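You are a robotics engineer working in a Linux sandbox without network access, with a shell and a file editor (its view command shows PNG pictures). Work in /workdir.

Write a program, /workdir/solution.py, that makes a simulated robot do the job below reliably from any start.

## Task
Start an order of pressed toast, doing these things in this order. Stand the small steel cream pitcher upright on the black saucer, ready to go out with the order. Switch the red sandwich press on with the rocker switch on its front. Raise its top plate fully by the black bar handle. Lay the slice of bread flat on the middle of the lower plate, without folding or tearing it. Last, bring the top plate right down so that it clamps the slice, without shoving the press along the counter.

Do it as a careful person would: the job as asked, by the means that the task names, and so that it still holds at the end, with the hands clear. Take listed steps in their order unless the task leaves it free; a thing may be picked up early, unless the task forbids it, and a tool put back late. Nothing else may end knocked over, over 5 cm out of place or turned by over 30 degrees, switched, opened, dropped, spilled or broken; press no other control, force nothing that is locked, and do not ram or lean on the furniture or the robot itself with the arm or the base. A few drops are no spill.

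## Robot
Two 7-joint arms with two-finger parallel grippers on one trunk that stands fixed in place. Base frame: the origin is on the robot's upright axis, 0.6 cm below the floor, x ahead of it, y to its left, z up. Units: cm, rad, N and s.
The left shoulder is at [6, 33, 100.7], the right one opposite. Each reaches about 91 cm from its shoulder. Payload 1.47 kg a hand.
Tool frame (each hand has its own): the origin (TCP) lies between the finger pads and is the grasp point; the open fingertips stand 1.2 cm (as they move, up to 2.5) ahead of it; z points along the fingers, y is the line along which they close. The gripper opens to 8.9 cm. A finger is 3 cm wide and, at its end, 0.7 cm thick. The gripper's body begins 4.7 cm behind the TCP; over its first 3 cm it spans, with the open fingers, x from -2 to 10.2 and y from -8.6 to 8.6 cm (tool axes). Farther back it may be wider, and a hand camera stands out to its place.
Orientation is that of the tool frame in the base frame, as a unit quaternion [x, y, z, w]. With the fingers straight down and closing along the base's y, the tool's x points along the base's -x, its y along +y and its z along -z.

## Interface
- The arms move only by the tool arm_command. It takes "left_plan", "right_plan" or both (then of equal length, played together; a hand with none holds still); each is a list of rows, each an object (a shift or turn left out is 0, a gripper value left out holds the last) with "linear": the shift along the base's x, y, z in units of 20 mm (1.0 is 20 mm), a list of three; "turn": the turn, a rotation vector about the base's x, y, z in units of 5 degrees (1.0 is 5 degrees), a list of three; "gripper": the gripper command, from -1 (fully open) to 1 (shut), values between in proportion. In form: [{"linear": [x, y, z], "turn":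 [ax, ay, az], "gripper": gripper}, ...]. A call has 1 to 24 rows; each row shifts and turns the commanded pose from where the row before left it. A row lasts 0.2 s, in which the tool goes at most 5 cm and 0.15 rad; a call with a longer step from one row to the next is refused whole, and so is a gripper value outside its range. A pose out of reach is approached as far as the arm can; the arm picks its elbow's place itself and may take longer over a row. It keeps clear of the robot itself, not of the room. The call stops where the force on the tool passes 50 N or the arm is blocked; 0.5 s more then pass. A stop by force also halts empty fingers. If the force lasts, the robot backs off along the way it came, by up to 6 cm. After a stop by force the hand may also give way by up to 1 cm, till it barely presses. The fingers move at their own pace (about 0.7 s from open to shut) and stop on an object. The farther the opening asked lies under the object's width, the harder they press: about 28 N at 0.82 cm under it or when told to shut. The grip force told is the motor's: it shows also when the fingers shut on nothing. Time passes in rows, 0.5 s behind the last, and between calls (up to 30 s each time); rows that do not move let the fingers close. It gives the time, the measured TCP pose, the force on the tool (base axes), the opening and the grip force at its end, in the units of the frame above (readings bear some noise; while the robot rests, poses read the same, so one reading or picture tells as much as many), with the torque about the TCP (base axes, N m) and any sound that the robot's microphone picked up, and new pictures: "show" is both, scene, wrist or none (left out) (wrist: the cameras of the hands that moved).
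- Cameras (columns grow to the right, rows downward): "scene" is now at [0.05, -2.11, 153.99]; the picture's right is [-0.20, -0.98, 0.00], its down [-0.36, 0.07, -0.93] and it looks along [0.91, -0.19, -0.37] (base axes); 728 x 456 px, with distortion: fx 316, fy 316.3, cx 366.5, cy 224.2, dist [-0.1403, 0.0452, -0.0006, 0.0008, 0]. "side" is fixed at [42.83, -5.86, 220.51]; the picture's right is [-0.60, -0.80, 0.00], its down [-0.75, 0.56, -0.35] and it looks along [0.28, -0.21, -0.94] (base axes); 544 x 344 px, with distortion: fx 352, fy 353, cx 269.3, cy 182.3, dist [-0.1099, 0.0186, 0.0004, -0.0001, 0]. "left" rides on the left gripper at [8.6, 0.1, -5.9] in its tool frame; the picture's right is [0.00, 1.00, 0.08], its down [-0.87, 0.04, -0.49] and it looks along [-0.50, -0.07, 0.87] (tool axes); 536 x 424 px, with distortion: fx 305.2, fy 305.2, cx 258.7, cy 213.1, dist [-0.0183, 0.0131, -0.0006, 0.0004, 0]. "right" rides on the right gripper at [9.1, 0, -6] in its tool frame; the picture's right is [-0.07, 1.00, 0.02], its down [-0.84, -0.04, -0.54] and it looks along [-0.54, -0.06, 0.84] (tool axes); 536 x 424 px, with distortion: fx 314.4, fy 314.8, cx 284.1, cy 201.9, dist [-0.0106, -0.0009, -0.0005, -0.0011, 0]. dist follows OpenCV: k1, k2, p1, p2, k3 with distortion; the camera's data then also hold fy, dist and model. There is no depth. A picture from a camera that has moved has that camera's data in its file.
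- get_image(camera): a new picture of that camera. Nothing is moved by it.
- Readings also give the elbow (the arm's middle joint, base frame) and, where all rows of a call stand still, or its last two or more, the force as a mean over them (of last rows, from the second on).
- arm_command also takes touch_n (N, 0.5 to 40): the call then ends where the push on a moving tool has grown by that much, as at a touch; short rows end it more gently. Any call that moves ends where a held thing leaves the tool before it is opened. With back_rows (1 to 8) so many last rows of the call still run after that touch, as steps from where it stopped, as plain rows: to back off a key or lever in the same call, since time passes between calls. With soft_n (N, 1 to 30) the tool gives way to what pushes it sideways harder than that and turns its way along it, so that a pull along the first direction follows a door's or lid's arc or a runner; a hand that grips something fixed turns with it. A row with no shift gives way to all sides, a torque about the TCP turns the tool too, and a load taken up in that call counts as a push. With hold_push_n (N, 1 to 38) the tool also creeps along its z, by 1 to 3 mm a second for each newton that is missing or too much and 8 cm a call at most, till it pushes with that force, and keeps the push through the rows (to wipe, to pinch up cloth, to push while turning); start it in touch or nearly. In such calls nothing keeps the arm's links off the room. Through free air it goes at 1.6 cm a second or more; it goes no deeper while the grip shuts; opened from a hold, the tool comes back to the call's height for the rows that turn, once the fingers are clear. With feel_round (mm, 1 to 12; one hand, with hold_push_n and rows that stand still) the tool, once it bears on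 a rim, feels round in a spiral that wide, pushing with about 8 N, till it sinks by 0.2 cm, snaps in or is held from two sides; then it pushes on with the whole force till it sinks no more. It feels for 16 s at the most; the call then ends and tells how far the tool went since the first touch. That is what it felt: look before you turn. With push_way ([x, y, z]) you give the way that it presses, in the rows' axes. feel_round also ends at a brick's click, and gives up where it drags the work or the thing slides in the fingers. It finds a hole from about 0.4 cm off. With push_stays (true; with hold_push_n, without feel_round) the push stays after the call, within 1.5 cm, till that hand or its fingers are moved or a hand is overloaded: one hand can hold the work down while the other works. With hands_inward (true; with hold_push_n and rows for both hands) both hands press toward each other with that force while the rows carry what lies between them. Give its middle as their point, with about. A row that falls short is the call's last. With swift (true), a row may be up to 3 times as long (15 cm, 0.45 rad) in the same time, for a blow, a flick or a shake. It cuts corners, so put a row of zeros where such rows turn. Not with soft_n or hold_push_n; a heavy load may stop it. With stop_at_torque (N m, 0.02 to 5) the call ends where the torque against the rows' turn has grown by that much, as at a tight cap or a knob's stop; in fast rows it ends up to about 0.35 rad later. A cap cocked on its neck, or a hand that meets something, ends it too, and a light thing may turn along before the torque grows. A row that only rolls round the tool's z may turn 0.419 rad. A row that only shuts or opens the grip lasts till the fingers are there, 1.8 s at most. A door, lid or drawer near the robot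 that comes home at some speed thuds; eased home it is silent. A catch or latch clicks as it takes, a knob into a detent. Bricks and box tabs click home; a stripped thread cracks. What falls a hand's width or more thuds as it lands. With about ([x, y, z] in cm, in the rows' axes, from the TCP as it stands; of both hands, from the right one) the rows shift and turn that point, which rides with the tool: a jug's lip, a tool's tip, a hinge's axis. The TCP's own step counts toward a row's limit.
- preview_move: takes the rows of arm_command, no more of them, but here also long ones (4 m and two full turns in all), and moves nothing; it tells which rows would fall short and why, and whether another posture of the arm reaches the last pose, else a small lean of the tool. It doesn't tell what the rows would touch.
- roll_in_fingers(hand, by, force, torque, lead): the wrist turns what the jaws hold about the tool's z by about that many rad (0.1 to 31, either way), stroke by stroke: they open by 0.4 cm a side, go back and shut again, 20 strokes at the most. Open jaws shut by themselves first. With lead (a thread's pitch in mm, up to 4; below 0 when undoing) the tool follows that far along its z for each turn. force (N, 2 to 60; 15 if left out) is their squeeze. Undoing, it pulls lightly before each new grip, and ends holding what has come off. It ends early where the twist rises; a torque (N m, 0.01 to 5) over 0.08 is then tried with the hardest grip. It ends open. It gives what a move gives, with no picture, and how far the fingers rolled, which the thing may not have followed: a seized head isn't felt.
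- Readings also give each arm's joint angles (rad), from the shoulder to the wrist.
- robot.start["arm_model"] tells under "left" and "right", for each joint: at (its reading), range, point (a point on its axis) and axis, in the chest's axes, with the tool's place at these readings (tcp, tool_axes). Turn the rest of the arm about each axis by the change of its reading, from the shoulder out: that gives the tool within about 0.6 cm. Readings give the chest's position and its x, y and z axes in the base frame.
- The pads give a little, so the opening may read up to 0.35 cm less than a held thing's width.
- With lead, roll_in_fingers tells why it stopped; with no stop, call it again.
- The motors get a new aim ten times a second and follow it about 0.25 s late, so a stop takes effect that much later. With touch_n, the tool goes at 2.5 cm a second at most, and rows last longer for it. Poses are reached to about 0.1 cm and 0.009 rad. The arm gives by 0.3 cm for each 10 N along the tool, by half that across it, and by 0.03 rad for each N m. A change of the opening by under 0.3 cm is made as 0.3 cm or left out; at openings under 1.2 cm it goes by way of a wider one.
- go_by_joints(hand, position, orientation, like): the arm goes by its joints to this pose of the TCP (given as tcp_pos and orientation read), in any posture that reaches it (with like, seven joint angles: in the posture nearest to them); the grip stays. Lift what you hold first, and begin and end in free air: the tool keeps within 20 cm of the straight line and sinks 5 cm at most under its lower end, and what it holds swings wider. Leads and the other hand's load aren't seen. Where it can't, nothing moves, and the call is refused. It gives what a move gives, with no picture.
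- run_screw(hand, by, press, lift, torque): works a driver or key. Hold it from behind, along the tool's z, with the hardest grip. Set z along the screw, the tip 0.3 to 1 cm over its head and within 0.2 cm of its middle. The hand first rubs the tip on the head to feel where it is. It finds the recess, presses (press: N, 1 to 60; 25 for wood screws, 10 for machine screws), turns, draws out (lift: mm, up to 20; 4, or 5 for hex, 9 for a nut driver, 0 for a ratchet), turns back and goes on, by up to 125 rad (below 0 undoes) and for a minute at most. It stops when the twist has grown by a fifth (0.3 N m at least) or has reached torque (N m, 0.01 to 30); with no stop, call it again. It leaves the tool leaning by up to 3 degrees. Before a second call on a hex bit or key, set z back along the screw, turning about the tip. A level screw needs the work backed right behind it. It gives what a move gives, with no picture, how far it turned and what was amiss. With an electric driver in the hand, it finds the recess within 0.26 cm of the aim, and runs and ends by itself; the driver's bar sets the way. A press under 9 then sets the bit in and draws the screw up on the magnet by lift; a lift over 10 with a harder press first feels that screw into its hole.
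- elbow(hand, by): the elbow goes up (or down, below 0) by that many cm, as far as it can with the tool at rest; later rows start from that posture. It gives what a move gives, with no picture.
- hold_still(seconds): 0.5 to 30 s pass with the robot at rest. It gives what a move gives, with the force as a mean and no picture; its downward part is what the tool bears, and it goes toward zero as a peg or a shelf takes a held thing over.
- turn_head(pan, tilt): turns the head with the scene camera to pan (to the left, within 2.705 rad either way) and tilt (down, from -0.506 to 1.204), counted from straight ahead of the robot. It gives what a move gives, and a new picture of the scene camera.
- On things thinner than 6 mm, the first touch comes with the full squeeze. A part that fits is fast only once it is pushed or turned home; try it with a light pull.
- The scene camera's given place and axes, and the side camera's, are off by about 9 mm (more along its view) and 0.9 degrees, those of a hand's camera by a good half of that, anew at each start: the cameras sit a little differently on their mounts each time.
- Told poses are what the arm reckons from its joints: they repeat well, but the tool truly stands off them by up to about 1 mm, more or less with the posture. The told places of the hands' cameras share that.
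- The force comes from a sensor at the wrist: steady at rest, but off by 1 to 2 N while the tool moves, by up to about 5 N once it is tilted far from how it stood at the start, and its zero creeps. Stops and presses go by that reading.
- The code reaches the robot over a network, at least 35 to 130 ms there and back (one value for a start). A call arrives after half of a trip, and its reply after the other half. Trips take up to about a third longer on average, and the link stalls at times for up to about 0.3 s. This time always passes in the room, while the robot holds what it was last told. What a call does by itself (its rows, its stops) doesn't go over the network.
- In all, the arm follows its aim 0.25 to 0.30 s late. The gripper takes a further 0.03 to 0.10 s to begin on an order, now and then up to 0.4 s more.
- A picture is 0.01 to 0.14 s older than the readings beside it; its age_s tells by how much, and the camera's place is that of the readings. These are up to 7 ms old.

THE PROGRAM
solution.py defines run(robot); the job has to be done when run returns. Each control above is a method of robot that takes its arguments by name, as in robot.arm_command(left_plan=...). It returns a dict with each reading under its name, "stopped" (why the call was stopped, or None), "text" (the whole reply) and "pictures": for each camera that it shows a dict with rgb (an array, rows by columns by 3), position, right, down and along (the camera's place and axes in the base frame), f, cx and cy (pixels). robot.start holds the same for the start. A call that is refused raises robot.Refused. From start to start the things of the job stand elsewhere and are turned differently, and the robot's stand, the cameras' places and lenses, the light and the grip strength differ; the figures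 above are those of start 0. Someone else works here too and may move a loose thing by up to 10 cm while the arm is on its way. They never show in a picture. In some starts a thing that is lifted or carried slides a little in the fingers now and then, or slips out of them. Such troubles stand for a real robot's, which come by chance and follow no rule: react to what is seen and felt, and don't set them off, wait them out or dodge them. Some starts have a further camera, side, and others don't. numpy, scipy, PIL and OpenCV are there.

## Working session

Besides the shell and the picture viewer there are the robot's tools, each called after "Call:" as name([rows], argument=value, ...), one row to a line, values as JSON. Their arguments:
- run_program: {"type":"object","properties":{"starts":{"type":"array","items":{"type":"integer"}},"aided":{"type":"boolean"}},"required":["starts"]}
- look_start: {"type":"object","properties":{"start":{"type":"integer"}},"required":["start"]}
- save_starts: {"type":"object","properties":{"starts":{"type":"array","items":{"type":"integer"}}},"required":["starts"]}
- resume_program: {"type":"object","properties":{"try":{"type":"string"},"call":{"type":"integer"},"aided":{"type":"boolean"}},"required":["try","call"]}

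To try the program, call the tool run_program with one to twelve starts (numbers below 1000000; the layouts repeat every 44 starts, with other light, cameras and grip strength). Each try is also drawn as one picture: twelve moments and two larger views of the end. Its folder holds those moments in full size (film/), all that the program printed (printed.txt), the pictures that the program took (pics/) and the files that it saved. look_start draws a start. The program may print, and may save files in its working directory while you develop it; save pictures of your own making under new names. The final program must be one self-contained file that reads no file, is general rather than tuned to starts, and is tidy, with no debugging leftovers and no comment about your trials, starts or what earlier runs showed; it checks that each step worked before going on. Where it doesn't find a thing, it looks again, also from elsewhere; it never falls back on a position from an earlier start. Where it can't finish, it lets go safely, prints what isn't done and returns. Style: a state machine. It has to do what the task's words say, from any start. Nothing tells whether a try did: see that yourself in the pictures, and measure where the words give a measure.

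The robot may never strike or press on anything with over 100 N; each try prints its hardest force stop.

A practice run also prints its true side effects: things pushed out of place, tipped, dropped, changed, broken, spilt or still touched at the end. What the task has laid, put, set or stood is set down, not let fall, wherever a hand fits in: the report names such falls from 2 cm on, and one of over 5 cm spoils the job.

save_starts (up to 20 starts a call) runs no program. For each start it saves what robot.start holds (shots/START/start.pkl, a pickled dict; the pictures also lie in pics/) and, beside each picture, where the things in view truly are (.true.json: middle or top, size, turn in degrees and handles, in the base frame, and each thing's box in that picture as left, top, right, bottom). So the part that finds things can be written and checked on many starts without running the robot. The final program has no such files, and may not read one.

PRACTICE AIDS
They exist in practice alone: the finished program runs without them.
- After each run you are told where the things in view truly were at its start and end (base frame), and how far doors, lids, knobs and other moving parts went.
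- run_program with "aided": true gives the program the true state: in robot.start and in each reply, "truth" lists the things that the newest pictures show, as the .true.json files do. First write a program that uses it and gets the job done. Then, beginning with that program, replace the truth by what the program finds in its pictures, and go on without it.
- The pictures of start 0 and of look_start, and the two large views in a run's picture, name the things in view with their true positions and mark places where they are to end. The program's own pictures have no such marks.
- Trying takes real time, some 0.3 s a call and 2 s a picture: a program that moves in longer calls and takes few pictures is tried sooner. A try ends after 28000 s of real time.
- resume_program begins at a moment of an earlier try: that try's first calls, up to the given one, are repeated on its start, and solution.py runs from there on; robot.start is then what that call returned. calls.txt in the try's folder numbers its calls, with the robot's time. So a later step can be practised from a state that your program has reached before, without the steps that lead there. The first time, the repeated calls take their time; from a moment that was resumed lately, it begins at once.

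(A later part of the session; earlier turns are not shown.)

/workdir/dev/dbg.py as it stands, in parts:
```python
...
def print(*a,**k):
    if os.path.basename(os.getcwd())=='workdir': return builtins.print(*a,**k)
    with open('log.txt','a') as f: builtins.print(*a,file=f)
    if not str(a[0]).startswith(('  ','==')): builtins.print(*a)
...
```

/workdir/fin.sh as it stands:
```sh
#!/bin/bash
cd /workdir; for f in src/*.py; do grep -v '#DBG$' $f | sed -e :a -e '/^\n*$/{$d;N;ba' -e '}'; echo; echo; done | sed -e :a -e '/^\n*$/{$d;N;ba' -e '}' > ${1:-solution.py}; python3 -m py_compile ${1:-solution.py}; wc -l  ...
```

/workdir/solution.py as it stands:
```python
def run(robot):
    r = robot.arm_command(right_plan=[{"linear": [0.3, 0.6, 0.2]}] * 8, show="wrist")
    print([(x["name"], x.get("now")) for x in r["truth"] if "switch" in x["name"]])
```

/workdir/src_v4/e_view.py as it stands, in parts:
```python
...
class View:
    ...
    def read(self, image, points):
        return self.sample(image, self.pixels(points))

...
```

View /workdir/pics/m.png

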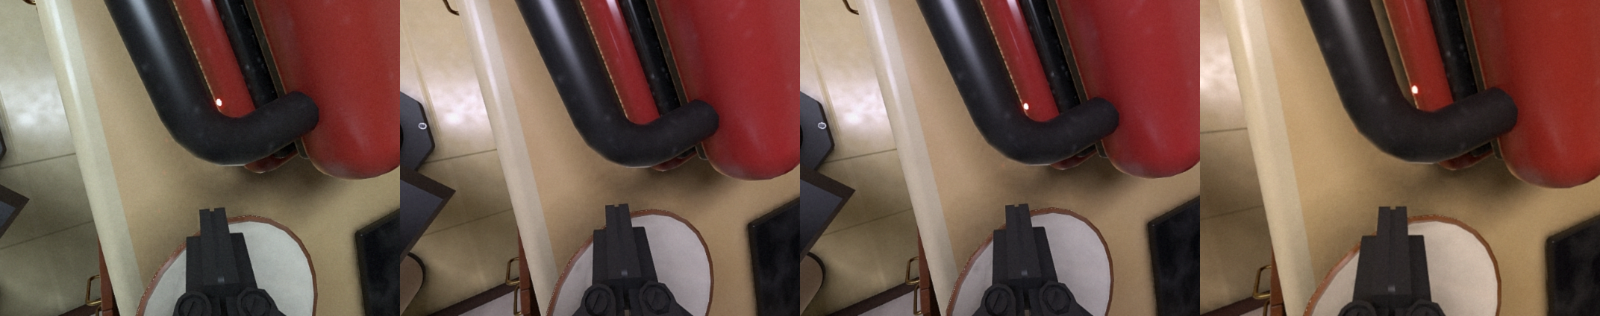

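```bash
cd /workdir; ./fin.sh; python - <<'EOF'
import ast,re,collections
s=open('solution.py').read(); t=ast.parse(s)
print(len(s.splitlines()),max(map(len,s.splitlines())))
names=[n.name for n in ast.walk(t) if isinstance(n,(ast.FunctionDef,ast.ClassDef))]+[x.id for n in t.body if isinstance(n,ast.Assign) for tt in n.targets for x in ast.walk(tt) if isinstance(x,ast.Name)]
print([n for n in names if len(re.findall(r'\b'+n+r'\b',s))<2])
print(re.findall(r'.*(?:DBG|truth|open\(|pickle|print\().*',s))
EOF
python -m pyflakes solution.py 2>&1 | head; grep -n "^import\|^from" solution.py; md5sum solution.py
```

```text
1780 solution.py
1780 120
[]
['            print("Not done: " + "; ".join(self.STEPS[self.done:]) + ".")', '            print("Done: the pitcher is on the saucer, and the press is on and shut on the slice.")', '            print(f"{state.__name__}: {trouble}")']
python3.13: No module named pyflakes
14:import collections
15:import contextlib
16:import functools
17:import itertools
19:import cv2
20:import numpy as np
21:from scipy import ndimage
22:from scipy.spatial.transform import Rotation
2375183af54467416e139305e19c963f  solution.py
```

Call:
run_program(starts=[440,443,446,451,454,458,461,464,467,472])

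```text
start 440: the program ran to its end; ended at 283 s after 152 calls; force stops 0; side effects: none; picture: runs/064_start440/film.png
truly, at the start (base frame, cm): cream pitcher middle [82.3, -12.5, 96.5], turned 81.0 degrees; saucer middle [68.0, 5.8, 93.1], turned -33.0 degrees; sandwich press switch middle [62.8, -49.0, 94.8], turned to -7.0 degrees (shut -7.0, open 7.0); sandwich press plate middle [74.3, -38.0, 101.3], turned to -0.0 degrees (shut 0.0, open 100.0); slice of bread middle [68.5, -13.2, 92.7]; batter cup middle [68.0, 24.6, 97.5], turned -96.0 degrees
truly, at the end (base frame, cm): cream pitcher middle [68.1, 7.4, 97.4], turned 80.0 degrees; saucer middle [68.0, 5.8, 93.1], turned -33.0 degrees; sandwich press switch middle [61.8, -49.0, 94.8], turned to 7.0 degrees (shut -7.0, open 7.0); sandwich press plate middle [73.2, -38.0, 101.8], turned to 1.8 degrees (shut 0.0, open 100.0); slice of bread middle [73.1, -37.9, 98.5]
truly, parts that move: sandwich press switch turns from -7 (shut) to 7 (open) degrees: -7 at the start, -7 to 7 on the way, 7 at the end; sandwich press plate turns from 0 (shut) to 100 (open) degrees: -0 at the start, -0 to 100 on the way, 1.8 at the end; soup kettle heat dial turns from 210 (shut) to 0 (open) degrees: 210 at the start, 210 to 210 on the way, 210 at the end; soup drawer slides from 0 (shut) to 340 (open) mm: 0 at the start, 0 to 0 on the way, 0 at the end; oat ring knob turns from 0 (shut) to 300 (open) degrees: 0 at the start, 0 to 0 on the way, 0 at the end; sugar pourer lid turns from 0 (shut) to 100 (open) degrees: -0 at the start, -0 to -0 on the way, -0 at the end; grape bin lid turns from 0 (shut) to 85 (open) degrees: 6.4 at the start, 6.4 to 6.4 on the way, 6.4 at the end; cereal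 drawer slides from 0 (shut) to 340 (open) mm: 0 at the start, 0 to 0 on the way, 0 at the end
Done: the pitcher is on the saucer, and the press is on and shut on the slice.

start 443: the program ran to its end; ended at 333 s after 176 calls; force stops 0; side effects: none; picture: runs/064_start443/film.png
truly, at the start (base frame, cm): cream pitcher middle [73.7, 6.5, 95.8], turned 91.0 degrees; saucer middle [57.2, 27.3, 92.4], turned 5.0 degrees; sandwich press plate middle [65.4, -20.5, 100.6], turned to -0.0 degrees (shut 0.0, open 100.0); slice of bread middle [57.6, 4.3, 92.0]; sugar pourer middle [33.2, -70.7, 142.2], turned -171.0 degrees; batter cup middle [61.9, 44.2, 96.8], turned -165.0 degrees; sugar pourer middle [42.1, -70.5, 142.2], turned -152.0 degrees; sugar pourer middle [24.7, -71.1, 142.2], turned 147.0 degrees; bowl middle [57.0, -53.5, 93.7], turned -154.0 degrees
truly, at the end (base frame, cm): cream pitcher middle [57.6, 29.2, 96.7], turned 92.0 degrees; saucer middle [57.2, 27.3, 92.4], turned 5.0 degrees; sandwich press plate middle [65.5, -20.5, 101.0], turned to 1.8 degrees (shut 0.0, open 100.0); slice of bread middle [66.1, -20.9, 97.8]; bran flakes box middle [90.0, 27.7, 156.1], turned -88.0 degrees; bran flakes box middle [89.7, 38.2, 156.1], turned -88.0 degrees; rice puffs box middle [90.4, 17.2, 156.1], turned -88.0 degrees; rice puffs box middle [90.8, 6.7, 156.1], turned -88.0 degrees
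truly, parts that move: sandwich press plate turns from 0 (shut) to 100 (open) degrees: -0 at the start, -0 to 100 on the way, 1.8 at the end; oat ring knob turns from 0 (shut) to 300 (open) degrees: 0 at the start, 0 to 0 on the way, 0 at the end; sandwich press switch turns from -7 (shut) to 7 (open) degrees: -7 at the start, -7 to 7 on the way, 7 at the end; soup drawer slides from 0 (shut) to 340 (open) mm: 0 at the start, 0 to 0 on the way, 0 at the end; soup kettle heat dial turns from 210 (shut) to 0 (open) degrees: 210 at the start, 210 to 210 on the way, 210 at the end; sugar pourer lid turns from 0 (shut) to 100 (open) degrees: -0 at the start, -0 to -0 on the way, -0 at the end; sugar pourer lid turns from 0 (shut) to 100 (open) degrees: -0 at the start, -0 to -0 on the way, -0 at the end; cereal drawer slides from 0 (shut) to 340 (open) mm: 0 at the start, 0 to 0 on the way, 0 at the end
lay_slice: stopped in row 7 (right hand): the held thing left the tool; the commanded pose is now the measured one
Done: the pitcher is on the saucer, and the press is on and shut on the slice.

start 446: the program ran to its end; ended at 492 s after 277 calls; force stops 0; side effects: bread on the floor; bread is still touched; bread was dropped, not set down; bread doesn't lie flat; picture: runs/064_start446/film.png
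truly, at the start (base frame, cm): cream pitcher middle [57.0, 18.0, 95.2], turned 91.0 degrees; saucer middle [45.0, 35.7, 91.8], turned -95.0 degrees; sandwich press switch middle [42.3, -20.5, 93.7], turned to -7.0 degrees (shut -7.0, open 7.0); sandwich press plate middle [52.5, -8.4, 100.1], turned to -0.0 degrees (shut 0.0, open 100.0); slice of bread middle [39.3, 16.9, 91.4]; sugar pourer middle [29.1, -55.3, 140.9], turned -150.0 degrees; sugar pourer middle [20.2, -55.8, 140.9], turned -169.0 degrees; oat ring knob middle [64.8, -30.7, 117.2], turned to 0.0 degrees (shut 0.0, open 300.0); bowl middle [49.4, -38.1, 93.1], turned -138.0 degrees; sugar pourer middle [11.7, -56.5, 140.9], turned 149.0 degrees; berry bin lid middle [13.0, -64.3, 117.2], turned to -0.0 degrees (shut 0.0, open 85.0); corn flake knob middle [66.2, -50.7, 117.2], turned to 0.0 degrees (shut 0.0, open 300.0); soup kettle heat dial middle [61.7, 18.9, 95.9], turned to 210.0 degrees (shut 210.0, open 0.0); sugar pourer middle [2.6, -57.2, 140.9], turned 179.0 degrees; batter cup middle [43.9, 63.0, 96.2], turned -174.0 degrees; soup kettle lid middle [75.8, 29.2, 123.2], turned -54.0 degrees
truly, at the end (base frame, cm): cream pitcher middle [45.5, 37.2, 96.1], turned 83.0 degrees; saucer middle [45.0, 35.7, 91.8], turned -95.0 degrees; sandwich press switch middle [43.1, -19.7, 93.4], turned to 7.0 degrees (shut -7.0, open 7.0); sandwich press plate middle [71.0, -4.0, 111.3], turned to 100.0 degrees (shut 0.0, open 100.0); slice of bread middle [12.3, 22.1, 3.7]; second sandwich press plate top [53.2, -6.9, 96.5], turned -81.0 degrees; oatmeal box middle [76.5, 2.7, 156.0], turned -86.0 degrees; oatmeal box middle [75.7, 13.2, 156.0], turned -86.0 degrees; rice puffs box middle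 [75.0, 23.6, 156.0], turned -86.0 degrees; rice puffs box middle [74.2, 34.1, 156.0], turned -86.0 degrees; oat ring hopper lid middle [76.3, -29.9, 152.5], turned 94.0 degrees
truly, parts that move: sandwich press switch turns from -7 (shut) to 7 (open) degrees: -7 at the start, -7 to 7 on the way, 7 at the end; sandwich press plate turns from 0 (shut) to 100 (open) degrees: -0 at the start, -0 to 100 on the way, 100 at the end; oat ring knob turns from 0 (shut) to 300 (open) degrees: 0 at the start, 0 to 0 on the way, 0 at the end; berry bin lid turns from 0 (shut) to 85 (open) degrees: -0 at the start, -0 to -0 on the way, -0 at the end; corn flake knob turns from 0 (shut) to 300 (open) degrees: 0 at the start, 0 to 0 on the way, 0 at the end; soup kettle heat dial turns from 210 (shut) to 0 (open) degrees: 210 at the start, 210 to 210 on the way, 210 at the end; orange bin lid turns from 0 (shut) to 85 (open) degrees: -0 at the start, -0 to -0 on the way, -0 at the end; soup drawer slides from 0 (shut) to 340 (open) mm: 0 at the start, 0 to 0 on the way, 0 at the end
move_pitcher: stopped in row 11 (right hand): the held thing left the tool; the commanded pose is now the measured one
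lay_slice: stopped in row 6 (right hand): the held thing left the tool; the commanded pose is now the measured one
check_slice: the hand's camera does not find the slice
check_slice: the hand's camera does not find the slice
check_slice: the hand's camera does not find the slice
check_slice: the hand's camera does not find the slice
check_slice: the hand's camera does not find the slice
check_slice: the hand's camera does not find the slice
check_slice: the hand's camera does not find the slice
check_slice: the hand's camera does not find the slice
check_slice: the hand's camera does not find the slice
Not done: the slice is not on the lower plate; the top plate is not down on the slice.

start 451: the program ran to its end; ended at 293 s after 147 calls; force stops 0; side effects: none; picture: runs/064_start451/film.png
truly, at the start (base frame, cm): cream pitcher middle [69.0, 14.6, 96.4], turned 80.0 degrees; saucer middle [57.6, 34.1, 93.0], turned 158.0 degrees; sandwich press switch middle [47.7, -22.0, 94.7], turned to -7.0 degrees (shut -7.0, open 7.0); sandwich press plate middle [60.3, -12.5, 101.2], turned to -0.0 degrees (shut 0.0, open 100.0); slice of bread middle [51.1, 14.2, 92.6]; bowl middle [58.0, -38.9, 94.3], turned -166.0 degrees; batter cup middle [54.2, 51.4, 97.5], turned -102.0 degrees; sugar pourer middle [31.0, -67.9, 142.1], turned -157.0 degrees; oat ring knob middle [69.4, -48.0, 118.4], turned to 0.0 degrees (shut 0.0, open 300.0); sugar pourer middle [22.1, -67.2, 142.1], turned -176.0 degrees; sugar pourer middle [13.6, -66.9, 142.1], turned 142.0 degrees; grape jelly portion middle [25.2, -74.0, 111.9], turned -180.0 degrees; grape bin lid middle [25.1, -75.4, 118.5], turned to -0.0 degrees (shut 0.0, open 85.0)
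truly, at the end (base frame, cm): cream pitcher middle [57.8, 35.7, 97.3], turned 80.0 degrees; saucer middle [57.6, 34.1, 93.0], turned 158.0 degrees; sandwich press switch middle [47.7, -22.0, 94.7], turned to 7.0 degrees (shut -7.0, open 7.0); sandwich press plate middle [60.4, -12.5, 101.7], turned to 1.8 degrees (shut 0.0, open 100.0); slice of bread middle [60.8, -12.6, 98.4]; bran flakes box middle [87.4, 25.7, 157.3], turned -93.0 degrees; bran flakes box middle [88.0, 36.2, 157.3], turned -93.0 degrees; rice puffs box middle [86.9, 15.2, 157.3], turned -93.0 degrees; rice puffs box middle [86.3, 4.7, 157.3], turned -93.0 degrees
truly, parts that move: sandwich press switch turns from -7 (shut) to 7 (open) degrees: -7 at the start, -7 to 7 on the way, 7 at the end; sandwich press plate turns from 0 (shut) to 100 (open) degrees: -0 at the start, -0 to 100 on the way, 1.8 at the end; oat ring knob turns from 0 (shut) to 300 (open) degrees: 0 at the start, 0 to 0 on the way, 0 at the end; grape bin lid turns from 0 (shut) to 85 (open) degrees: -0 at the start, -0 to -0 on the way, -0 at the end; soup kettle heat dial turns from 210 (shut) to 0 (open) degrees: 210 at the start, 210 to 210 on the way, 210 at the end; soup drawer slides from 0 (shut) to 340 (open) mm: 0 at the start, 0 to 0 on the way, 0 at the end; waffle drawer slides from 0 (shut) to 340 (open) mm: 31.9 at the start, 31.9 to 31.9 on the way, 31.9 at the end; corn flake knob turns from 0 (shut) to 300 (open) degrees: 0 at the start, 0 to 0 on the way, 0 at the end
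Done: the pitcher is on the saucer, and the press is on and shut on the slice.

start 454: the program ran to its end; ended at 278 s after 146 calls; force stops 0; side effects: none; picture: runs/064_start454/film.png
truly, at the start (base frame, cm): cream pitcher middle [74.2, 8.2, 96.6], turned 109.0 degrees; saucer middle [51.5, 28.1, 93.2], turned -40.0 degrees; sandwich press switch middle [56.5, -29.4, 94.9], turned to -7.0 degrees (shut -7.0, open 7.0); sandwich press plate middle [66.9, -17.5, 101.4], turned to -0.0 degrees (shut 0.0, open 100.0); slice of bread middle [54.1, 5.7, 92.7]; bowl middle [55.8, -44.4, 94.5], turned -157.0 degrees; sugar pourer middle [35.8, -68.9, 142.7], turned -168.0 degrees; sugar pourer middle [27.3, -69.7, 142.7], turned 149.0 degrees; sugar pourer middle [44.7, -68.4, 142.7], turned -150.0 degrees; batter cup middle [59.1, 55.1, 97.6], turned 174.0 degrees; sugar pourer middle [18.2, -70.4, 142.7], turned 179.0 degrees; grape bin lid middle [39.8, -76.6, 118.6], turned to -0.0 degrees (shut 0.0, open 85.0); sugar pourer lid middle [35.8, -68.8, 149.2], turned to -0.0 degrees (shut 0.0, open 100.0)
truly, at the end (base frame, cm): cream pitcher middle [50.9, 29.6, 97.5], turned 108.0 degrees; saucer middle [51.5, 28.1, 93.2], turned -40.0 degrees; sandwich press switch middle [56.5, -29.4, 94.8], turned to 7.0 degrees (shut -7.0, open 7.0); sandwich press plate middle [67.0, -17.5, 101.8], turned to 1.6 degrees (shut 0.0, open 100.0); slice of bread middle [66.8, -18.0, 98.5]; bran flakes box middle [88.3, 31.8, 157.3], turned -85.0 degrees; rice puffs box middle [89.2, 21.4, 157.3], turned -85.0 degrees; bran flakes box middle [87.5, 42.3, 157.3], turned -85.0 degrees; rice puffs box middle [90.0, 10.9, 157.3], turned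 -85.0 degrees
truly, parts that move: sandwich press switch turns from -7 (shut) to 7 (open) degrees: -7 at the start, -7 to 7 on the way, 7 at the end; sandwich press plate turns from 0 (shut) to 100 (open) degrees: -0 at the start, -0 to 100 on the way, 1.6 at the end; grape bin lid turns from 0 (shut) to 85 (open) degrees: -0 at the start, -0 to -0 on the way, -0 at the end; sugar pourer lid turns from 0 (shut) to 100 (open) degrees: -0 at the start, -0 to -0 on the way, -0 at the end; oat ring knob turns from 0 (shut) to 300 (open) degrees: 0 at the start, 0 to 0 on the way, 0 at the end; soup drawer slides from 0 (shut) to 340 (open) mm: 66.4 at the start, 66.4 to 66.4 on the way, 66.4 at the end; soup kettle heat dial turns from 210 (shut) to 0 (open) degrees: 210 at the start, 210 to 210 on the way, 210 at the end; corn flake knob turns from 0 (shut) to 300 (open) degrees: 0 at the start, 0 to 0 on the way, 0 at the end
Done: the pitcher is on the saucer, and the press is on and shut on the slice.

start 458: the program ran to its end; ended at 276 s after 137 calls; force stops 0; side effects: none; picture: runs/064_start458/film.png
truly, at the start (base frame, cm): cream pitcher middle [61.9, -49.9, 95.0], turned 57.0 degrees; saucer middle [65.4, -29.7, 91.6], turned -147.0 degrees; sandwich press switch middle [22.0, -63.6, 93.3], turned to -7.0 degrees (shut -7.0, open 7.0); sandwich press plate middle [37.6, -61.0, 99.8], turned to -0.0 degrees (shut 0.0, open 100.0); slice of bread middle [52.6, -41.9, 91.1]
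truly, at the end (base frame, cm): cream pitcher middle [66.1, -28.3, 95.9], turned 63.0 degrees; saucer middle [65.4, -29.7, 91.6], turned -147.0 degrees; sandwich press plate middle [37.6, -61.0, 100.2], turned to 1.8 degrees (shut 0.0, open 100.0); slice of bread middle [37.4, -61.5, 96.9]; oatmeal box middle [65.0, -71.9, 156.1], turned -138.0 degrees; oatmeal box middle [57.2, -79.0, 156.1], turned -138.0 degrees
truly, parts that move: sandwich press switch turns from -7 (shut) to 7 (open) degrees: -7 at the start, -7 to 7 on the way, 7 at the end; sandwich press plate turns from 0 (shut) to 100 (open) degrees: -0 at the start, -0 to 100 on the way, 1.8 at the end; oat ring knob turns from 0 (shut) to 300 (open) degrees: 0 at the start, 0 to 0 on the way, 0 at the end; soup drawer slides from 0 (shut) to 340 (open) mm: 0 at the start, 0 to 0 on the way, 0 at the end; soup kettle heat dial turns from 210 (shut) to 0 (open) degrees: 210 at the start, 210 to 210 on the way, 210 at the end; corn flake knob turns from 0 (shut) to 300 (open) degrees: 0 at the start, 0 to 0 on the way, 0 at the end; cereal drawer slides from 0 (shut) to 340 (open) mm: 0 at the start, 0 to 0 on the way, 0 at the end; sugar pourer lid turns from 0 (shut) to 100 (open) degrees: -0 at the start, -0 to -0 on the way, -0 at the end
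Done: the pitcher is on the saucer, and the press is on and shut on the slice.

start 461: the program ran to its end; ended at 271 s after 143 calls; force stops 0; side effects: none; picture: runs/064_start461/film.png
truly, at the start (base frame, cm): cream pitcher middle [77.4, 19.7, 95.6], turned 106.0 degrees; saucer middle [60.2, 38.8, 92.2], turned 178.0 degrees; sandwich press switch middle [59.7, -19.1, 93.9], turned to -7.0 degrees (shut -7.0, open 7.0); sandwich press plate middle [70.2, -7.3, 100.4], turned to -0.0 degrees (shut 0.0, open 100.0); slice of bread middle [61.2, 17.1, 91.7]; sugar pourer middle [39.5, -67.8, 141.7], turned -169.0 degrees; sugar pourer middle [31.0, -68.5, 141.7], turned 149.0 degrees; sugar pourer middle [21.9, -69.2, 141.7], turned 179.0 degrees; sugar pourer middle [48.4, -67.4, 141.7], turned -150.0 degrees; bowl middle [62.0, -39.2, 93.5], turned 152.0 degrees; sugar pourer lid middle [39.5, -67.7, 148.3], turned to -0.0 degrees (shut 0.0, open 100.0); berry bin lid middle [32.3, -76.4, 118.6], turned to 7.3 degrees (shut 0.0, open 85.0); sugar pourer lid middle [31.0, -68.5, 148.3], turned to -0.0 degrees (shut 0.0, open 100.0); batter cup middle [58.4, 54.6, 96.6], turned 176.0 degrees; grape bin lid middle [43.5, -75.5, 117.6], turned to -0.0 degrees (shut 0.0, open 85.0); sugar pourer middle [13.5, -69.6, 141.7], turned -180.0 degrees
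truly, at the end (base frame, cm): cream pitcher middle [59.6, 40.5, 96.5], turned 107.0 degrees; saucer middle [60.2, 38.8, 92.2], turned 178.0 degrees; sandwich press switch middle [59.7, -19.1, 93.8], turned to 7.0 degrees (shut -7.0, open 7.0); sandwich press plate middle [70.3, -7.2, 100.8], turned to 1.8 degrees (shut 0.0, open 100.0); slice of bread middle [70.5, -7.2, 97.5]; second sandwich press plate top [70.8, -7.2, 96.9], turned -86.0 degrees; bran flakes box middle [92.1, 43.0, 156.1], turned -86.0 degrees
truly, parts that move: sandwich press switch turns from -7 (shut) to 7 (open) degrees: -7 at the start, -7 to 7 on the way, 7 at the end; sandwich press plate turns from 0 (shut) to 100 (open) degrees: -0 at the start, -0 to 100 on the way, 1.8 at the end; sugar pourer lid turns from 0 (shut) to 100 (open) degrees: -0 at the start, -0 to -0 on the way, -0 at the end; berry bin lid turns from 0 (shut) to 85 (open) degrees: 7.3 at the start, 7.3 to 7.3 on the way, 7.3 at the end; sugar pourer lid turns from 0 (shut) to 100 (open) degrees: -0 at the start, -0 to -0 on the way, -0 at the end; grape bin lid turns from 0 (shut) to 85 (open) degrees: -0 at the start, -0 to -0 on the way, -0 at the end; soup kettle heat dial turns from 210 (shut) to 0 (open) degrees: 210 at the start, 210 to 210 on the way, 210 at the end; oat ring knob turns from 0 (shut) to 300 (open) degrees: 0 at the start, 0 to 0 on the way, 0 at the end
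Done: the pitcher is on the saucer, and the press is on and shut on the slice.

start 464: the program ran to its end; ended at 275 s after 147 calls; force stops 0; side effects: none; picture: runs/064_start464/film.png
truly, at the start (base frame, cm): cream pitcher middle [72.2, -41.4, 96.7], turned 49.0 degrees; saucer middle [79.0, -18.4, 93.3], turned 49.0 degrees; sandwich press switch middle [33.8, -57.4, 95.0], turned to -7.0 degrees (shut -7.0, open 7.0); sandwich press plate middle [49.1, -53.4, 101.5], turned to -0.0 degrees (shut 0.0, open 100.0); slice of bread middle [55.8, -27.9, 92.9]; sandwich press middle [51.1, -54.5, 95.6], turned -119.0 degrees; bowl middle [23.1, -64.8, 94.6], turned 132.0 degrees
truly, at the end (base frame, cm): cream pitcher middle [80.4, -17.5, 97.6], turned 53.0 degrees; saucer middle [79.0, -18.4, 93.3], turned 49.0 degrees; sandwich press switch middle [33.8, -57.4, 95.0], turned to 7.0 degrees (shut -7.0, open 7.0); sandwich press plate middle [49.2, -53.4, 102.0], turned to 1.8 degrees (shut 0.0, open 100.0); slice of bread middle [49.4, -53.1, 98.7]
truly, parts that move: sandwich press switch turns from -7 (shut) to 7 (open) degrees: -7 at the start, -7 to 7 on the way, 7 at the end; sandwich press plate turns from 0 (shut) to 100 (open) degrees: -0 at the start, -0 to 100 on the way, 1.8 at the end; soup drawer slides from 0 (shut) to 340 (open) mm: 0 at the start, 0 to 0 on the way, 0 at the end; soup kettle heat dial turns from 210 (shut) to 0 (open) degrees: 210 at the start, 210 to 210 on the way, 210 at the end; waffle drawer slides from 0 (shut) to 340 (open) mm: 40.2 at the start, 40.2 to 40.2 on the way, 40.2 at the end; waffle baker lid turns from 0 (shut) to 100 (open) degrees: -0 at the start, -0 to -0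 on the way, -0 at the end; oat ring knob turns from 0 (shut) to 300 (open) degrees: 0 at the start, 0 to 0 on the way, 0 at the end; corn flake knob turns from 0 (shut) to 300 (open) degrees: 0 at the start, 0 to 0 on the way, 0 at the end
Done: the pitcher is on the saucer, and the press is on and shut on the slice.

start 467: the program ran to its end; ended at 432 s after 236 calls; force stops 0; side effects: none; picture: runs/064_start467/film.png
truly, at the start (base frame, cm): cream pitcher middle [80.1, 5.5, 95.5], turned 97.0 degrees; saucer middle [70.2, 25.6, 92.1], turned 150.0 degrees; sandwich press switch middle [56.6, -26.0, 94.0], turned to -7.0 degrees (shut -7.0, open 7.0); sandwich press plate middle [69.8, -17.4, 100.4], turned to -0.0 degrees (shut 0.0, open 100.0); slice of bread middle [59.8, 8.1, 91.7]; sugar pourer middle [31.4, -62.2, 141.0], turned -177.0 degrees; sugar pourer middle [22.9, -61.7, 141.0], turned 141.0 degrees; sugar pourer middle [40.3, -63.0, 141.0], turned -158.0 degrees; sugar pourer lid middle [31.4, -62.1, 146.9], turned to -0.0 degrees (shut 0.0, open 100.0); grape bin lid middle [34.3, -70.4, 117.6], turned to -0.0 degrees (shut 0.0, open 85.0); sugar pourer middle [13.8, -61.0, 141.0], turned 170.0 degrees; berry bin lid middle [23.1, -69.6, 117.6], turned to -0.0 degrees (shut 0.0, open 85.0); sugar pourer lid middle [22.9, -61.6, 146.9], turned to -0.0 degrees (shut 0.0, open 100.0); sugar pourer lid middle [40.3, -62.9, 146.9], turned to -0.0 degrees (shut 0.0, open 100.0); bowl middle [55.4, -44.9, 93.4], turned 160.0 degrees; berry jam portion middle [20.9, -69.0, 111.0], turned -169.0 degrees
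truly, at the end (base frame, cm): cream pitcher middle [69.8, 27.1, 96.4], turned 98.0 degrees; saucer middle [70.2, 25.6, 92.1], turned 150.0 degrees; sandwich press switch middle [57.4, -25.1, 93.8], turned to 7.0 degrees (shut -7.0, open 7.0); sandwich press plate middle [70.2, -15.7, 100.8], turned to 1.7 degrees (shut 0.0, open 100.0); slice of bread middle [69.5, -15.6, 97.5]
truly, parts that move: sandwich press switch turns from -7 (shut) to 7 (open) degrees: -7 at the start, -7 to 7 on the way, 7 at the end; sandwich press plate turns from 0 (shut) to 100 (open) degrees: -0 at the start, -0 to 100 on the way, 1.7 at the end; sugar pourer lid turns from 0 (shut) to 100 (open) degrees: -0 at the start, -0 to -0 on the way, -0 at the end; grape bin lid turns from 0 (shut) to 85 (open) degrees: -0 at the start, -0 to -0 on the way, -0 at the end; berry bin lid turns from 0 (shut) to 85 (open) degrees: -0 at the start, -0 to -0 on the way, -0 at the end; sugar pourer lid turns from 0 (shut) to 100 (open) degrees: -0 at the start, -0 to -0 on the way, -0 at the end; sugar pourer lid turns from 0 (shut) to 100 (open) degrees: -0 at the start, -0 to -0 on the way, -0 at the end; soup kettle heat dial turns from 210 (shut) to 0 (open) degrees: 210 at the start, 210 to 210 on the way, 210 at the end
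lay_slice: stopped in row 6 (right hand): the held thing left the tool; the commanded pose is now the measured one
lay_slice: stopped in row 8 (right hand): the held thing left the tool; the commanded pose is now the measured one
Done: the pitcher is on the saucer, and the press is on and shut on the slice.

start 472: the program ran to its end; ended at 275 s after 144 calls; force stops 0; side effects: none; picture: runs/064_start472/film.png
truly, at the start (base frame, cm): cream pitcher middle [76.4, 8.3, 95.1], turned 100.0 degrees; saucer middle [65.2, 32.0, 91.7], turned -99.0 degrees; sandwich press switch middle [61.3, -30.3, 93.4], turned to -7.0 degrees (shut -7.0, open 7.0); sandwich press plate middle [68.9, -16.4, 99.9], turned to -0.0 degrees (shut 0.0, open 100.0); slice of bread middle [62.9, 13.6, 91.2]; batter cup middle [62.1, 51.7, 96.1], turned -147.0 degrees; sugar pourer middle [37.9, -70.5, 140.6], turned -174.0 degrees; bowl middle [60.2, -47.5, 93.0], turned 164.0 degrees; sugar pourer middle [46.8, -70.8, 140.6], turned -155.0 degrees
truly, at the end (base frame, cm): cream pitcher middle [64.8, 33.8, 96.0], turned 99.0 degrees; saucer middle [65.2, 32.0, 91.7], turned -99.0 degrees; sandwich press plate middle [69.0, -16.4, 100.3], turned to 1.6 degrees (shut 0.0, open 100.0); slice of bread middle [68.5, -16.5, 97.0]
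truly, parts that move: sandwich press switch turns from -7 (shut) to 7 (open) degrees: -7 at the start, -7 to 7 on the way, 7 at the end; sandwich press plate turns from 0 (shut) to 100 (open) degrees: -0 at the start, -0 to 100 on the way, 1.6 at the end; soup kettle heat dial turns from 210 (shut) to 0 (open) degrees: 210 at the start, 210 to 210 on the way, 210 at the end; soup drawer slides from 0 (shut) to 340 (open) mm: 0 at the start, 0 to 0 on the way, 0 at the end; waffle drawer slides from 0 (shut) to 340 (open) mm: 0 at the start, 0 to 0 on the way, 0 at the end; oat ring knob turns from 0 (shut) to 300 (open) degrees: 0 at the start, 0 to 0 on the way, 0 at the end; cereal drawer slides from 0 (shut) to 340 (open) mm: 0 at the start, 0 to 0 on the way, 0 at the end; corn flake knob turns from 0 (shut) to 300 (open) degrees: 0 at the start, 0 to 0 on the way, 0 at the end
Done: the pitcher is on the saucer, and the press is on and shut on the slice.
```

View /workdir/runs/064_start446/film.png

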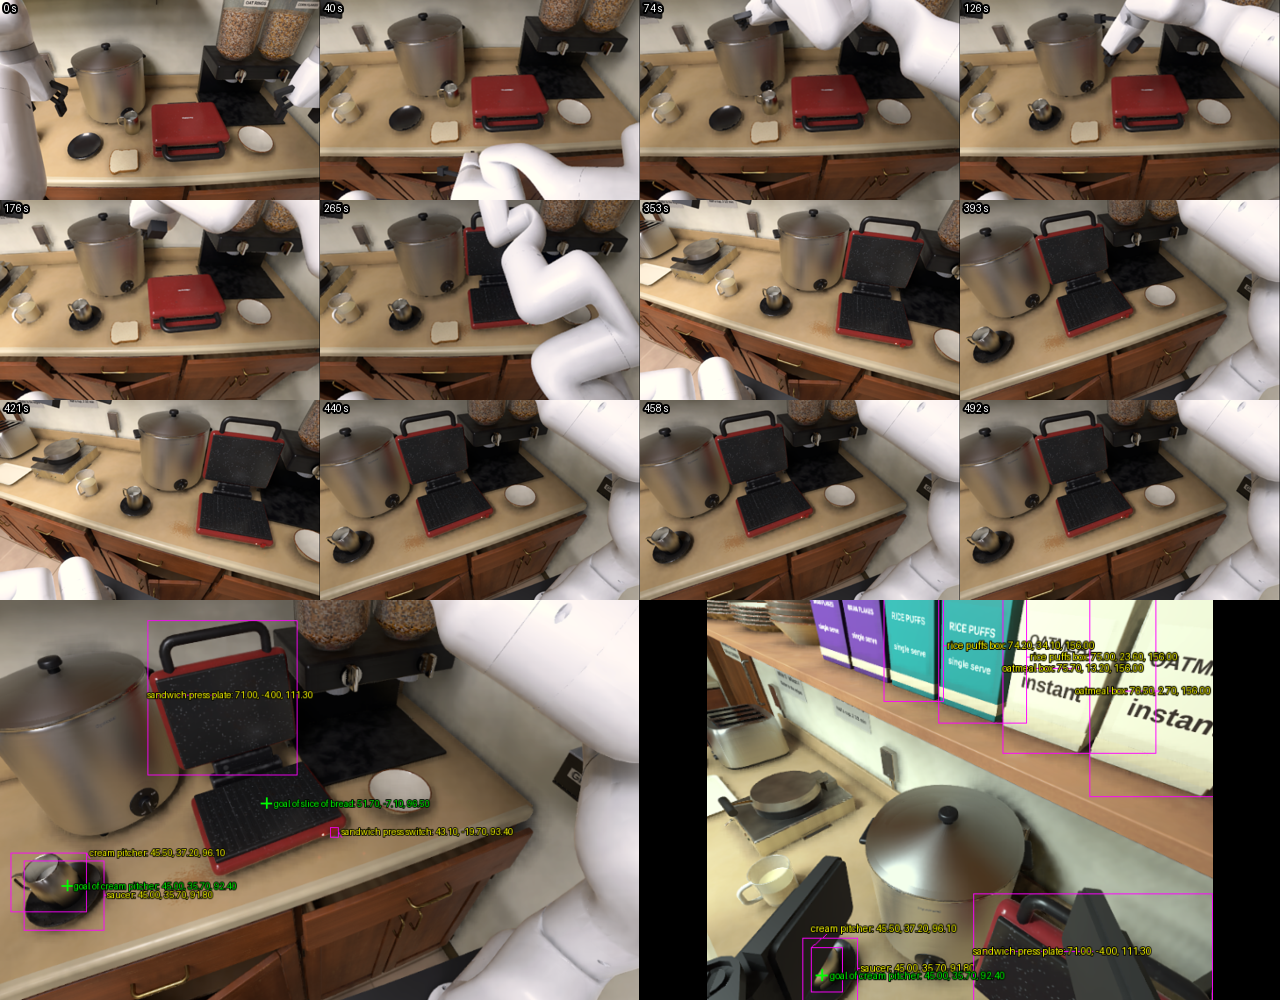

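```bash
cd /workdir; grep -v "#DBG" src/h_job.py | sed -n '/^def by_lower_tip/,/^def by_bar/p;/    def check_slice/,/    def lower_plate/p'; grep -n "def check_hold" -A4 src/h_job.py
```

```text
def by_lower_tip(tip, heading, pitch, roll, opening):
    """The pose of a hand on its side whose lower finger has the end of its pad at that point."""
    axes = tool_frame(heading, pitch, roll)
    return tip - axes @ (0, np.sign(roll) * opening / 2, lead(opening)), axes


def letting_go(tip, heading, roll):
    """Poses that let go of the slice: its near edge down, the upper finger open, the lower one drawn out, and up.
    The hand steepens as it draws, so that the slice slides off the pad and is not dragged along."""
    return [by_lower_tip(tip - back * level(heading) + up * UP, heading, pitch, roll, opening)
            for back, up, pitch, opening in ((0, 0, 39, BREAD_HELD), (0, 0, 39, BREAD_LOOSE), (3, 0, 52, BREAD_LOOSE),
                                             (5.5, 0, 52, BREAD_LOOSE), (7.5, 8, 52, BREAD_LOOSE))]


def by_bar(press, side, low, high, roll, skew, short, angle):
    def check_slice(self):
        """Measures the slice from above; it has to lie spread out in the middle of the lower plate."""
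        kitchen = self.kitchen
        if kitchen.bread.score < SLICE_SEEN:
            kitchen.bread = self.seek("slice", self.find_bread, SLICE_SEEN)
        view = self.look_at(kitchen.bread.at, 26)
        if self.over_plate(kitchen.bread.at):
            press = self.find_press_below(view)
            kitchen.press = press if press.score > 0.55 else self.measure_press()
        bread = kitchen.bread = self.find_bread(view, around(kitchen.bread, 11, 0.9))
        if bread.score < SLICE_SEEN:
            self.miss(view, "the slice")
        if not self.over_plate(bread.at):
            return self.lay_slice if self.overhangs(bread) else self.slide_to_edge
        if apart(bread, Place(kitchen.press.world(PLATE))) > 1.6:
            return self.centre_slice
        if bread.half.min() < 4.3:
            self.miss(view, "the slice spread out")
        self.done = 4
        return self.lower_plate

    def overhangs(self, bread):
        """Whether the slice lies square to the counter's edge, and far enough over it to be pinched."""
        counter = self.kitchen.counter
        return (abs(wrap(bread.yaw - counter.yaw, 90)) < 12
                and bread.half.mean() - counter.local(bread.at)[0] > OVERHANG - 0.5
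                and bool(self.body.plan(*self.carry_ways(bread))))

    def slide(self, goals, forward):
        """Slides the slice to one of these (cost, place) with two fingertips on it, that far ahead of its middle."""
        kitchen, body, bread = self.kitchen, self.body, self.kitchen.bread
        solids, ways = kitchen.solids(), []

        def poses_for(start, goal, heading, pitch):
            spin = turn(UP, wrap(start.yaw - goal.yaw, 180))
            axes = tool_frame(heading, pitch)
            offset = forward + (BREAD_THICKNESS - 0.35 + 1.2 * cos(pitch)) * UP - lead(BREAD_PUSHED) * axes[:, 2]
            first, last = (start.at + spin @ offset, spin @ axes), (goal.at + offset, axes)
            return [(first[0] - 12 * first[1][:, 2], first[1]), first, last, (last[0] - 12 * axes[:, 2], axes)]

        for (cost, goal), aside, pitch in itertools.product(goals, range(-180, 180, 30), (90, 75, 60)):
            style = goal, kitchen.counter.yaw + aside, pitch
            ways.append((cost + (90 - pitch) / 20 + abs(sin(aside)), poses_for(bread, *style), style))
        hand, _, style = body.choose(ways, [(BREAD_PUSHED, solids, ("counter", "press"))] * 4)
        seen = self.find_bread(self.eyes.hand(hand), around(bread, 5, 0.8))
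        if seen.score < SLICE_SEEN or apart(seen, bread) > 2.5 or abs(wrap(seen.yaw - bread.yaw, 90)) > 20:
            raise Trouble("the slice is not where it was")
        poses = poses_for(Place(seen.at, bread.yaw + wrap(seen.yaw - bread.yaw, 90)), *style)
        try:
            body.move(hand, [poses[0], (poses[1][0] + 1.5 * UP, poses[1][1])], step=2.5)
            body.glide(hand, poses[1:2], step=0.4, touch_n=5)
            body.move(hand, poses[2:3], step=1, swing=0.1)
        finally:
            body.glide(hand, body.shifted(hand, UP) + body.shifted(hand, poses[3][0] - poses[2][0]), step=2.5)
        kitchen.bread = self.find_bread(self.eyes.hand(hand), around(style[0], 5, 0.8))
        if kitchen.bread.score < SLICE_SEEN or apart(kitchen.bread, style[0]) > 1.5:
            raise Trouble("the slice did not follow the fingers")

    def gap_round(self, crust):
        """How near these points of the slice come to the things on the counter."""
        solids = self.kitchen.solids()
        return min(solids[name](crust).min() for name in ("press", "saucer", "kettle"))

    def carry_ways(self, bread):
        """Ways to pinch the slice where it overhangs the edge and to lay it on the plate, and their stages.
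        Each notes where the slice is to be put back on the counter, should it slip."""
        kitchen, counter = self.kitchen, self.kitchen.counter
        along = counter.local(bread.at)[1]
        half = bread.half[int(abs(wrap(bread.yaw - counter.yaw, 180)) > 45)]
        solids, crust, ways = kitchen.solids(), bread.world(slab(UP, bread.half, 1.5)), []
        room = next(far for far in range(8) if far == 7 or self.gap_round(crust + (far + 2) * counter.axes[:, 0]) < 0)
        styles = itertools.product(range(-45, 46, 15), (20, 28), (90, -90), range(-75, 76, 15), {room, min(room, 3)})
        for aside, pitch, roll, turned, inward in styles:
            heading, laying = counter.yaw + aside, kitchen.press.yaw + turned
            ahead, onward = level(heading), level(laying)
            under, scooped = (0.1 + OVERHANG * sin(pitch)) * UP, 5.6 * sin(pitch) * (UP + 0.2 * ahead)
            tip = counter.world((-0.25 - 1.5 * abs(sin(aside)), along - 2.5 * sin(aside), 0))
            inside = tip + inward * counter.axes[:, 0]
            middle = (bread.at - tip) @ turn(UP, heading) + (0.1, 0, 0)
            free = middle[0] + half * (1 + 0.3 * abs(sin(2 * aside)))
            far_edge = kitchen.press.world(PLATE) - turn(UP, laying) @ middle + free * onward
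            arc = [far_edge + free * (sin(slope) * UP - cos(slope) * onward) for slope in (68, 48, 27, 6)]
            poses = [by_lower_tip(tip - 4 * ahead + 8 * UP, heading, 35, roll, BREAD_FREE),
                     by_lower_tip(tip - 4.5 * ahead - under, heading, pitch, roll, BREAD_FREE),
                     by_lower_tip(tip - under, heading, pitch, roll, BREAD_FREE),
                     by_lower_tip(tip + scooped, heading, pitch, roll, BREAD_FREE),
                     by_lower_tip(tip + scooped, heading, pitch, roll, BREAD_HELD),
                     by_lower_tip(inside + 4 * UP, heading, 36, roll, BREAD_HELD),
                     by_lower_tip(inside + (free + 1.5) * UP + 5.5 * ahead, heading, 56, roll, BREAD_HELD),
                     by_lower_tip(inside + (free + 8) * UP + 8 * counter.axes[:, 0], heading, 56, roll, BREAD_HELD),
                     by_lower_tip(arc[0] + 2.5 * UP, laying, 55, roll, BREAD_HELD),
                     *(by_lower_tip(point, laying, steep, roll, BREAD_HELD) for point, steep in zip(arc, (55, 50, 44))),
                     *letting_go(arc[-1], laying, roll)]
            cost = (aside / 25) ** 2 + (pitch - 20) / 12 + abs(turned - aside) / 150 - inward / 5
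            ways.append((cost, poses, (inside + 1.9 * UP, heading, roll)))
        return ways, ([(BREAD_FREE, solids, ("counter",))] * 4 + [(BREAD_HELD, solids, ("counter", "press"))] * 9
                      + [(BREAD_LOOSE, solids, ("press",))] * 4)

    def slide_to_edge(self):
        """The slice is too limp to be taken across; it is slid partly over the edge, to be taken by its faces."""
        kitchen, counter = self.kitchen, self.kitchen.counter
        bread, goals = kitchen.bread, []
        for along, side in itertools.product((0, -3, 3, -6, 6), (0, 1)):
            spot = counter.world((bread.half[side] - OVERHANG, counter.local(bread.at)[1] + along, 0))
            goal = Place(spot, counter.yaw + 90 * side)
            goal.half, spin = bread.half, wrap(goal.yaw - bread.yaw, 180)
            passed = [Place(bread.at + part * (spot - bread.at), bread.yaw + part * spin)
                      for part in np.linspace(0.2, 1, 9)]
            crusts = np.array([place.world(slab(UP, bread.half, 1.5)) for place in passed])
            if abs(spin) < 60:
                goals.append((abs(along) / 20 + abs(spin) / 60 + 2 * np.exp(-self.gap_round(crusts)), goal))
        planned = ((cost + plan[0], goal) for cost, goal in sorted(goals, key=lambda g: g[0])
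                   for plan in self.body.plan(*self.carry_ways(goal))[:1])
        self.slide(list(itertools.islice(planned, 3)), 1.0 * counter.axes[:, 0])
        return self.lay_slice

    def lay_slice(self):
        """Scoops the overhang up till it lies flat on the lower finger and pinches it, pushes the slice back
        from the edge, lifts it till it hangs, lands its far edge on the plate and lowers the rest."""
        kitchen, body = self.kitchen, self.body
        hand, poses, on_counter = body.choose(*self.carry_ways(kitchen.bread))
        seen = self.find_bread(self.eyes.hand(hand), around(kitchen.bread, 4, 0.8))
        if seen.score < SLICE_SEEN or apart(seen, kitchen.bread) > 1.5:
            raise Trouble("the slice is not where it was")
        self.pinch(hand, poses[:5])
        for k, step in zip(range(5, 9), (1, 1, 2, 2)):
            stopped = body.glide(hand, [poses[k]], step=step, swing=0.07 * step)
            if stopped or body.squeeze(hand) < 0.3:
                self.put_slice_down(hand, poses[k - 1:4:-1] + letting_go(*on_counter))
                body.give_up(stopped or "the slice is not between the fingers")
        self.put_slice_down(hand, poses[9:])
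        kitchen.bread.at = kitchen.press.world(PLATE)
        return self.check_slice

    def pinch(self, hand, poses):
        """Takes the overhang between the fingers, a little tighter each time till it is held."""
        body, (above, before, under, scooped, shut) = self.body, poses
        try:
            body.move(hand, [before], step=1.5)
            body.glide(hand, [under], step=0.5, touch_n=4)
            body.move(hand, [(under[0] + 2 * UP, under[1]), scooped], step=0.6)
        except Trouble:
            body.glide(hand, [before, above], step=1)
            raise
        for opening in BREAD_HELD - np.array([0, 0.04, 0.1, 0.2]):
            body.glide(hand, [shut], opening=BREAD_LOOSE)
            body.grip(hand, opening)
            body.grip(hand, opening)
            if body.squeeze(hand) > 1.05:
                return

    def put_slice_down(self, hand, poses):
        body, (*down, opened, steep, out, away) = self.body, poses
        for pose in down:
            if body.glide(hand, [pose], step=0.8):
                body.glide(hand, [pose], step=0.8, touch_n=5)
        body.glide(hand, [opened], opening=BREAD_LOOSE)
        body.glide(hand, [steep, out], step=0.6)
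        body.glide(hand, [away], step=2)

    def centre_slice(self):
        self.slide([(0, Place(self.kitchen.press.world(PLATE), self.kitchen.bread.yaw))], np.zeros(3))
        return self.check_slice

    def lower_plate(self):
399:    def check_hold(self, hand, least, most):
400-        if not least < self.body.opening(hand) < most:
401-            raise Trouble("the fingers do not hold what they should")
402-
403-    def reach_to_push(self, spots, heading, sink=0.0, blind=lambda eye: False):
```

```bash
cd /workdir; awk '$2>300 && $2<360' runs/064_start446/calls.txt | tr '\n' ';'; echo; ls runs/064_start446/pics | grep png | tr '\n' ' '; echo; for s in 443 467; do awk '$2>200' runs/064_start$s/calls.txt | sed 's/ s arm_command/a/;s/ s go_by_joints/J/;s/ s get_image/I/;s/ s turn_head/H/' | tr '\n' ';'; echo; done; grep -l "lay_slice: stopped\|not between" runs/*/printed.txt runs/*/log.txt | cut -d/ -f2 | sort -u | tr '\n' ' '; ls dev
```

```text
162 301.6 s arm_command;163 303.0 s go_by_joints;164 304.8 s go_by_joints;165 304.9 s get_image;166 307.0 s arm_command;167 308.4 s arm_command;168 310.7 s arm_command;169 312.5 s arm_command;170 312.7 s get_image;171 318.6 s arm_command;172 320.3 s go_by_joints;173 322.1 s go_by_joints;174 322.2 s get_image;175 324.4 s arm_command;176 326.9 s arm_command;177 329.0 s arm_command;178 329.8 s arm_command;179 330.9 s arm_command;180 331.7 s arm_command;181 333.5 s arm_command;182 334.9 s arm_command;183 335.8 s arm_command;184 338.4 s arm_command;185 340.1 s arm_command;186 342.5 s go_by_joints;187 344.5 s go_by_joints;188 346.0 s arm_command;189 346.1 s get_image;190 348.5 s go_by_joints;191 351.4 s go_by_joints;192 351.5 s get_image;193 353.0 s turn_head;194 354.8 s turn_head;195 357.8 s go_by_joints;196 359.8 s go_by_joints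;197 359.9 s get_image;
000_left.png 000_right.png 000_scene.png 000_side.png 001_scene.png 010_scene.png 013_right.png 029_right.png 034_right.png 046_right.png 055_left.png 062_left.png 071_left.png 073_left.png 076_left.png 124_right.png 126_right.png 144_right.png 153_right.png 160_scene.png 164_right.png 188_scene.png 192_right.png 194_right.png 199_right.png 204_right.png 209_right.png 225_right.png 228_scene.png 229_scene.png 230_scene.png 233_right.png 237_scene.png 238_scene.png 239_scene.png 245_left.png 251_scene.png 252_scene.png 253_scene.png 257_right.png 261_scene.png 266_left.png 271_scene.png 272_scene.png 273_scene.png 277_left.png 281_scene.png 282_scene.png 283_scene.png 288_left.png 292_scene.png 293_scene.png 294_scene.png 297_right.png 300_scene.png 301_scene.png 302_scene.png 308_left.png 
104 200.6a;105 202.0J;106 203.7J;107 203.7I;108 205.8a;109 208.4a;110 210.3a;111 211.6a;112 212.8a;113 213.5a;114 215.4a;115 216.6a;116 217.5a;117 220.1a;118 221.6a;119 223.8J;120 225.7J;121 227.1a;122 227.1I;123 238.4a;124 241.5J;125 244.6J;126 244.6I;127 246.6a;128 247.9a;129 250.1a;130 252.0a;131 252.0I;132 255.9a;133 258.3J;134 260.6J;135 260.8I;136 262.9a;137 265.4a;138 267.4a;139 268.1a;140 269.3a;141 270.0a;142 272.2a;143 274.7a;144 276.1a;145 279.6a;146 280.9a;147 282.5a;148 284.0a;149 285.6a;150 286.9a;151 289.4a;152 291.0a;153 292.8J;154 294.3J;155 295.8J;156 297.2a;157 297.2I;158 301.1a;159 303.1J;160 304.8J;161 305.7a;162 308.9a;163 310.1a;164 310.8a;165 312.2a;166 313.0a;167 316.1a;168 317.1a;169 323.2a;170 324.9a;171 326.5a;172 327.9a;173 329.4J;174 331.0J;175 332.5J;176 332.6I;
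116 200.5a;117 201.4a;118 202.7a;119 204.2a;120 206.1a;121 207.6a;122 209.4J;123 209.6I;124 211.8J;125 211.9I;126 215.1J;127 215.2I;128 224.9a;129 227.4J;130 229.0J;131 229.1I;132 231.2a;133 232.7a;134 234.8a;135 236.7a;136 236.8I;137 242.4J;138 244.2J;139 245.8J;140 245.9I;141 248.2a;142 250.7a;143 252.8a;144 254.2a;145 255.3a;146 256.2a;147 258.0a;148 259.5a;149 260.4a;150 263.1a;151 264.7a;152 266.7J;153 268.3J;154 269.9J;155 271.4a;156 271.6I;157 280.1a;158 281.7J;159 283.4J;160 283.6I;161 285.6a;162 287.1a;163 289.5a;164 291.4a;165 291.6I;166 295.0a;167 296.7J;168 298.4J;169 298.5I;170 300.8a;171 303.3a;172 305.4a;173 306.8a;174 307.9a;175 308.8a;176 311.1a;177 312.4a;178 313.2a;179 315.9a;180 317.6a;181 319.8J;182 321.6J;183 323.6J;184 325.1a;185 325.2I;186 338.9a;187 340.9J;188 341.0I;189 343.1a;190 344.6a;191 346.7a;192 348.7a;193 348.8I;194 354.3a;195 355.9J;196 357.5J;197 357.6I;198 359.9a;199 362.4a;200 364.5a;201 365.9a;202 367.0a;203 367.9a;204 370.2a;205 372.7a;206 374.4a;207 378.2a;208 380.6a;209 382.1a;210 383.6a;211 385.0a;212 386.0a;213 388.7a;214 390.4a;215 392.6J;216 394.2J;217 395.4a;218 395.6I;219 398.6a;220 400.2J;221 401.6J;222 403.7a;223 407.8a;224 410.1a;225 411.0a;226 412.5a;227 413.4a;228 416.7a;229 417.8a;230 424.1a;231 425.2a;232 427.0a;233 428.3a;234 429.9J;235 431.6J;236 431.8I;
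012_start18 029_start16 032_start10 032_start18 034_start44 035_start44 048_start200 049_start235 064_start443 064_start446 064_start467 aid.py
base.py
cam.py
dbg.py
e1.py
e2.py
e3.py
e4.py
e5.py
e6.py
e7.py
e8.py
e9.py
x1.py
x2.py
x3.py
x4.py
x_lamp.py
x_rock.py
x_rock2.py
x_sw.py
x_z.py
```

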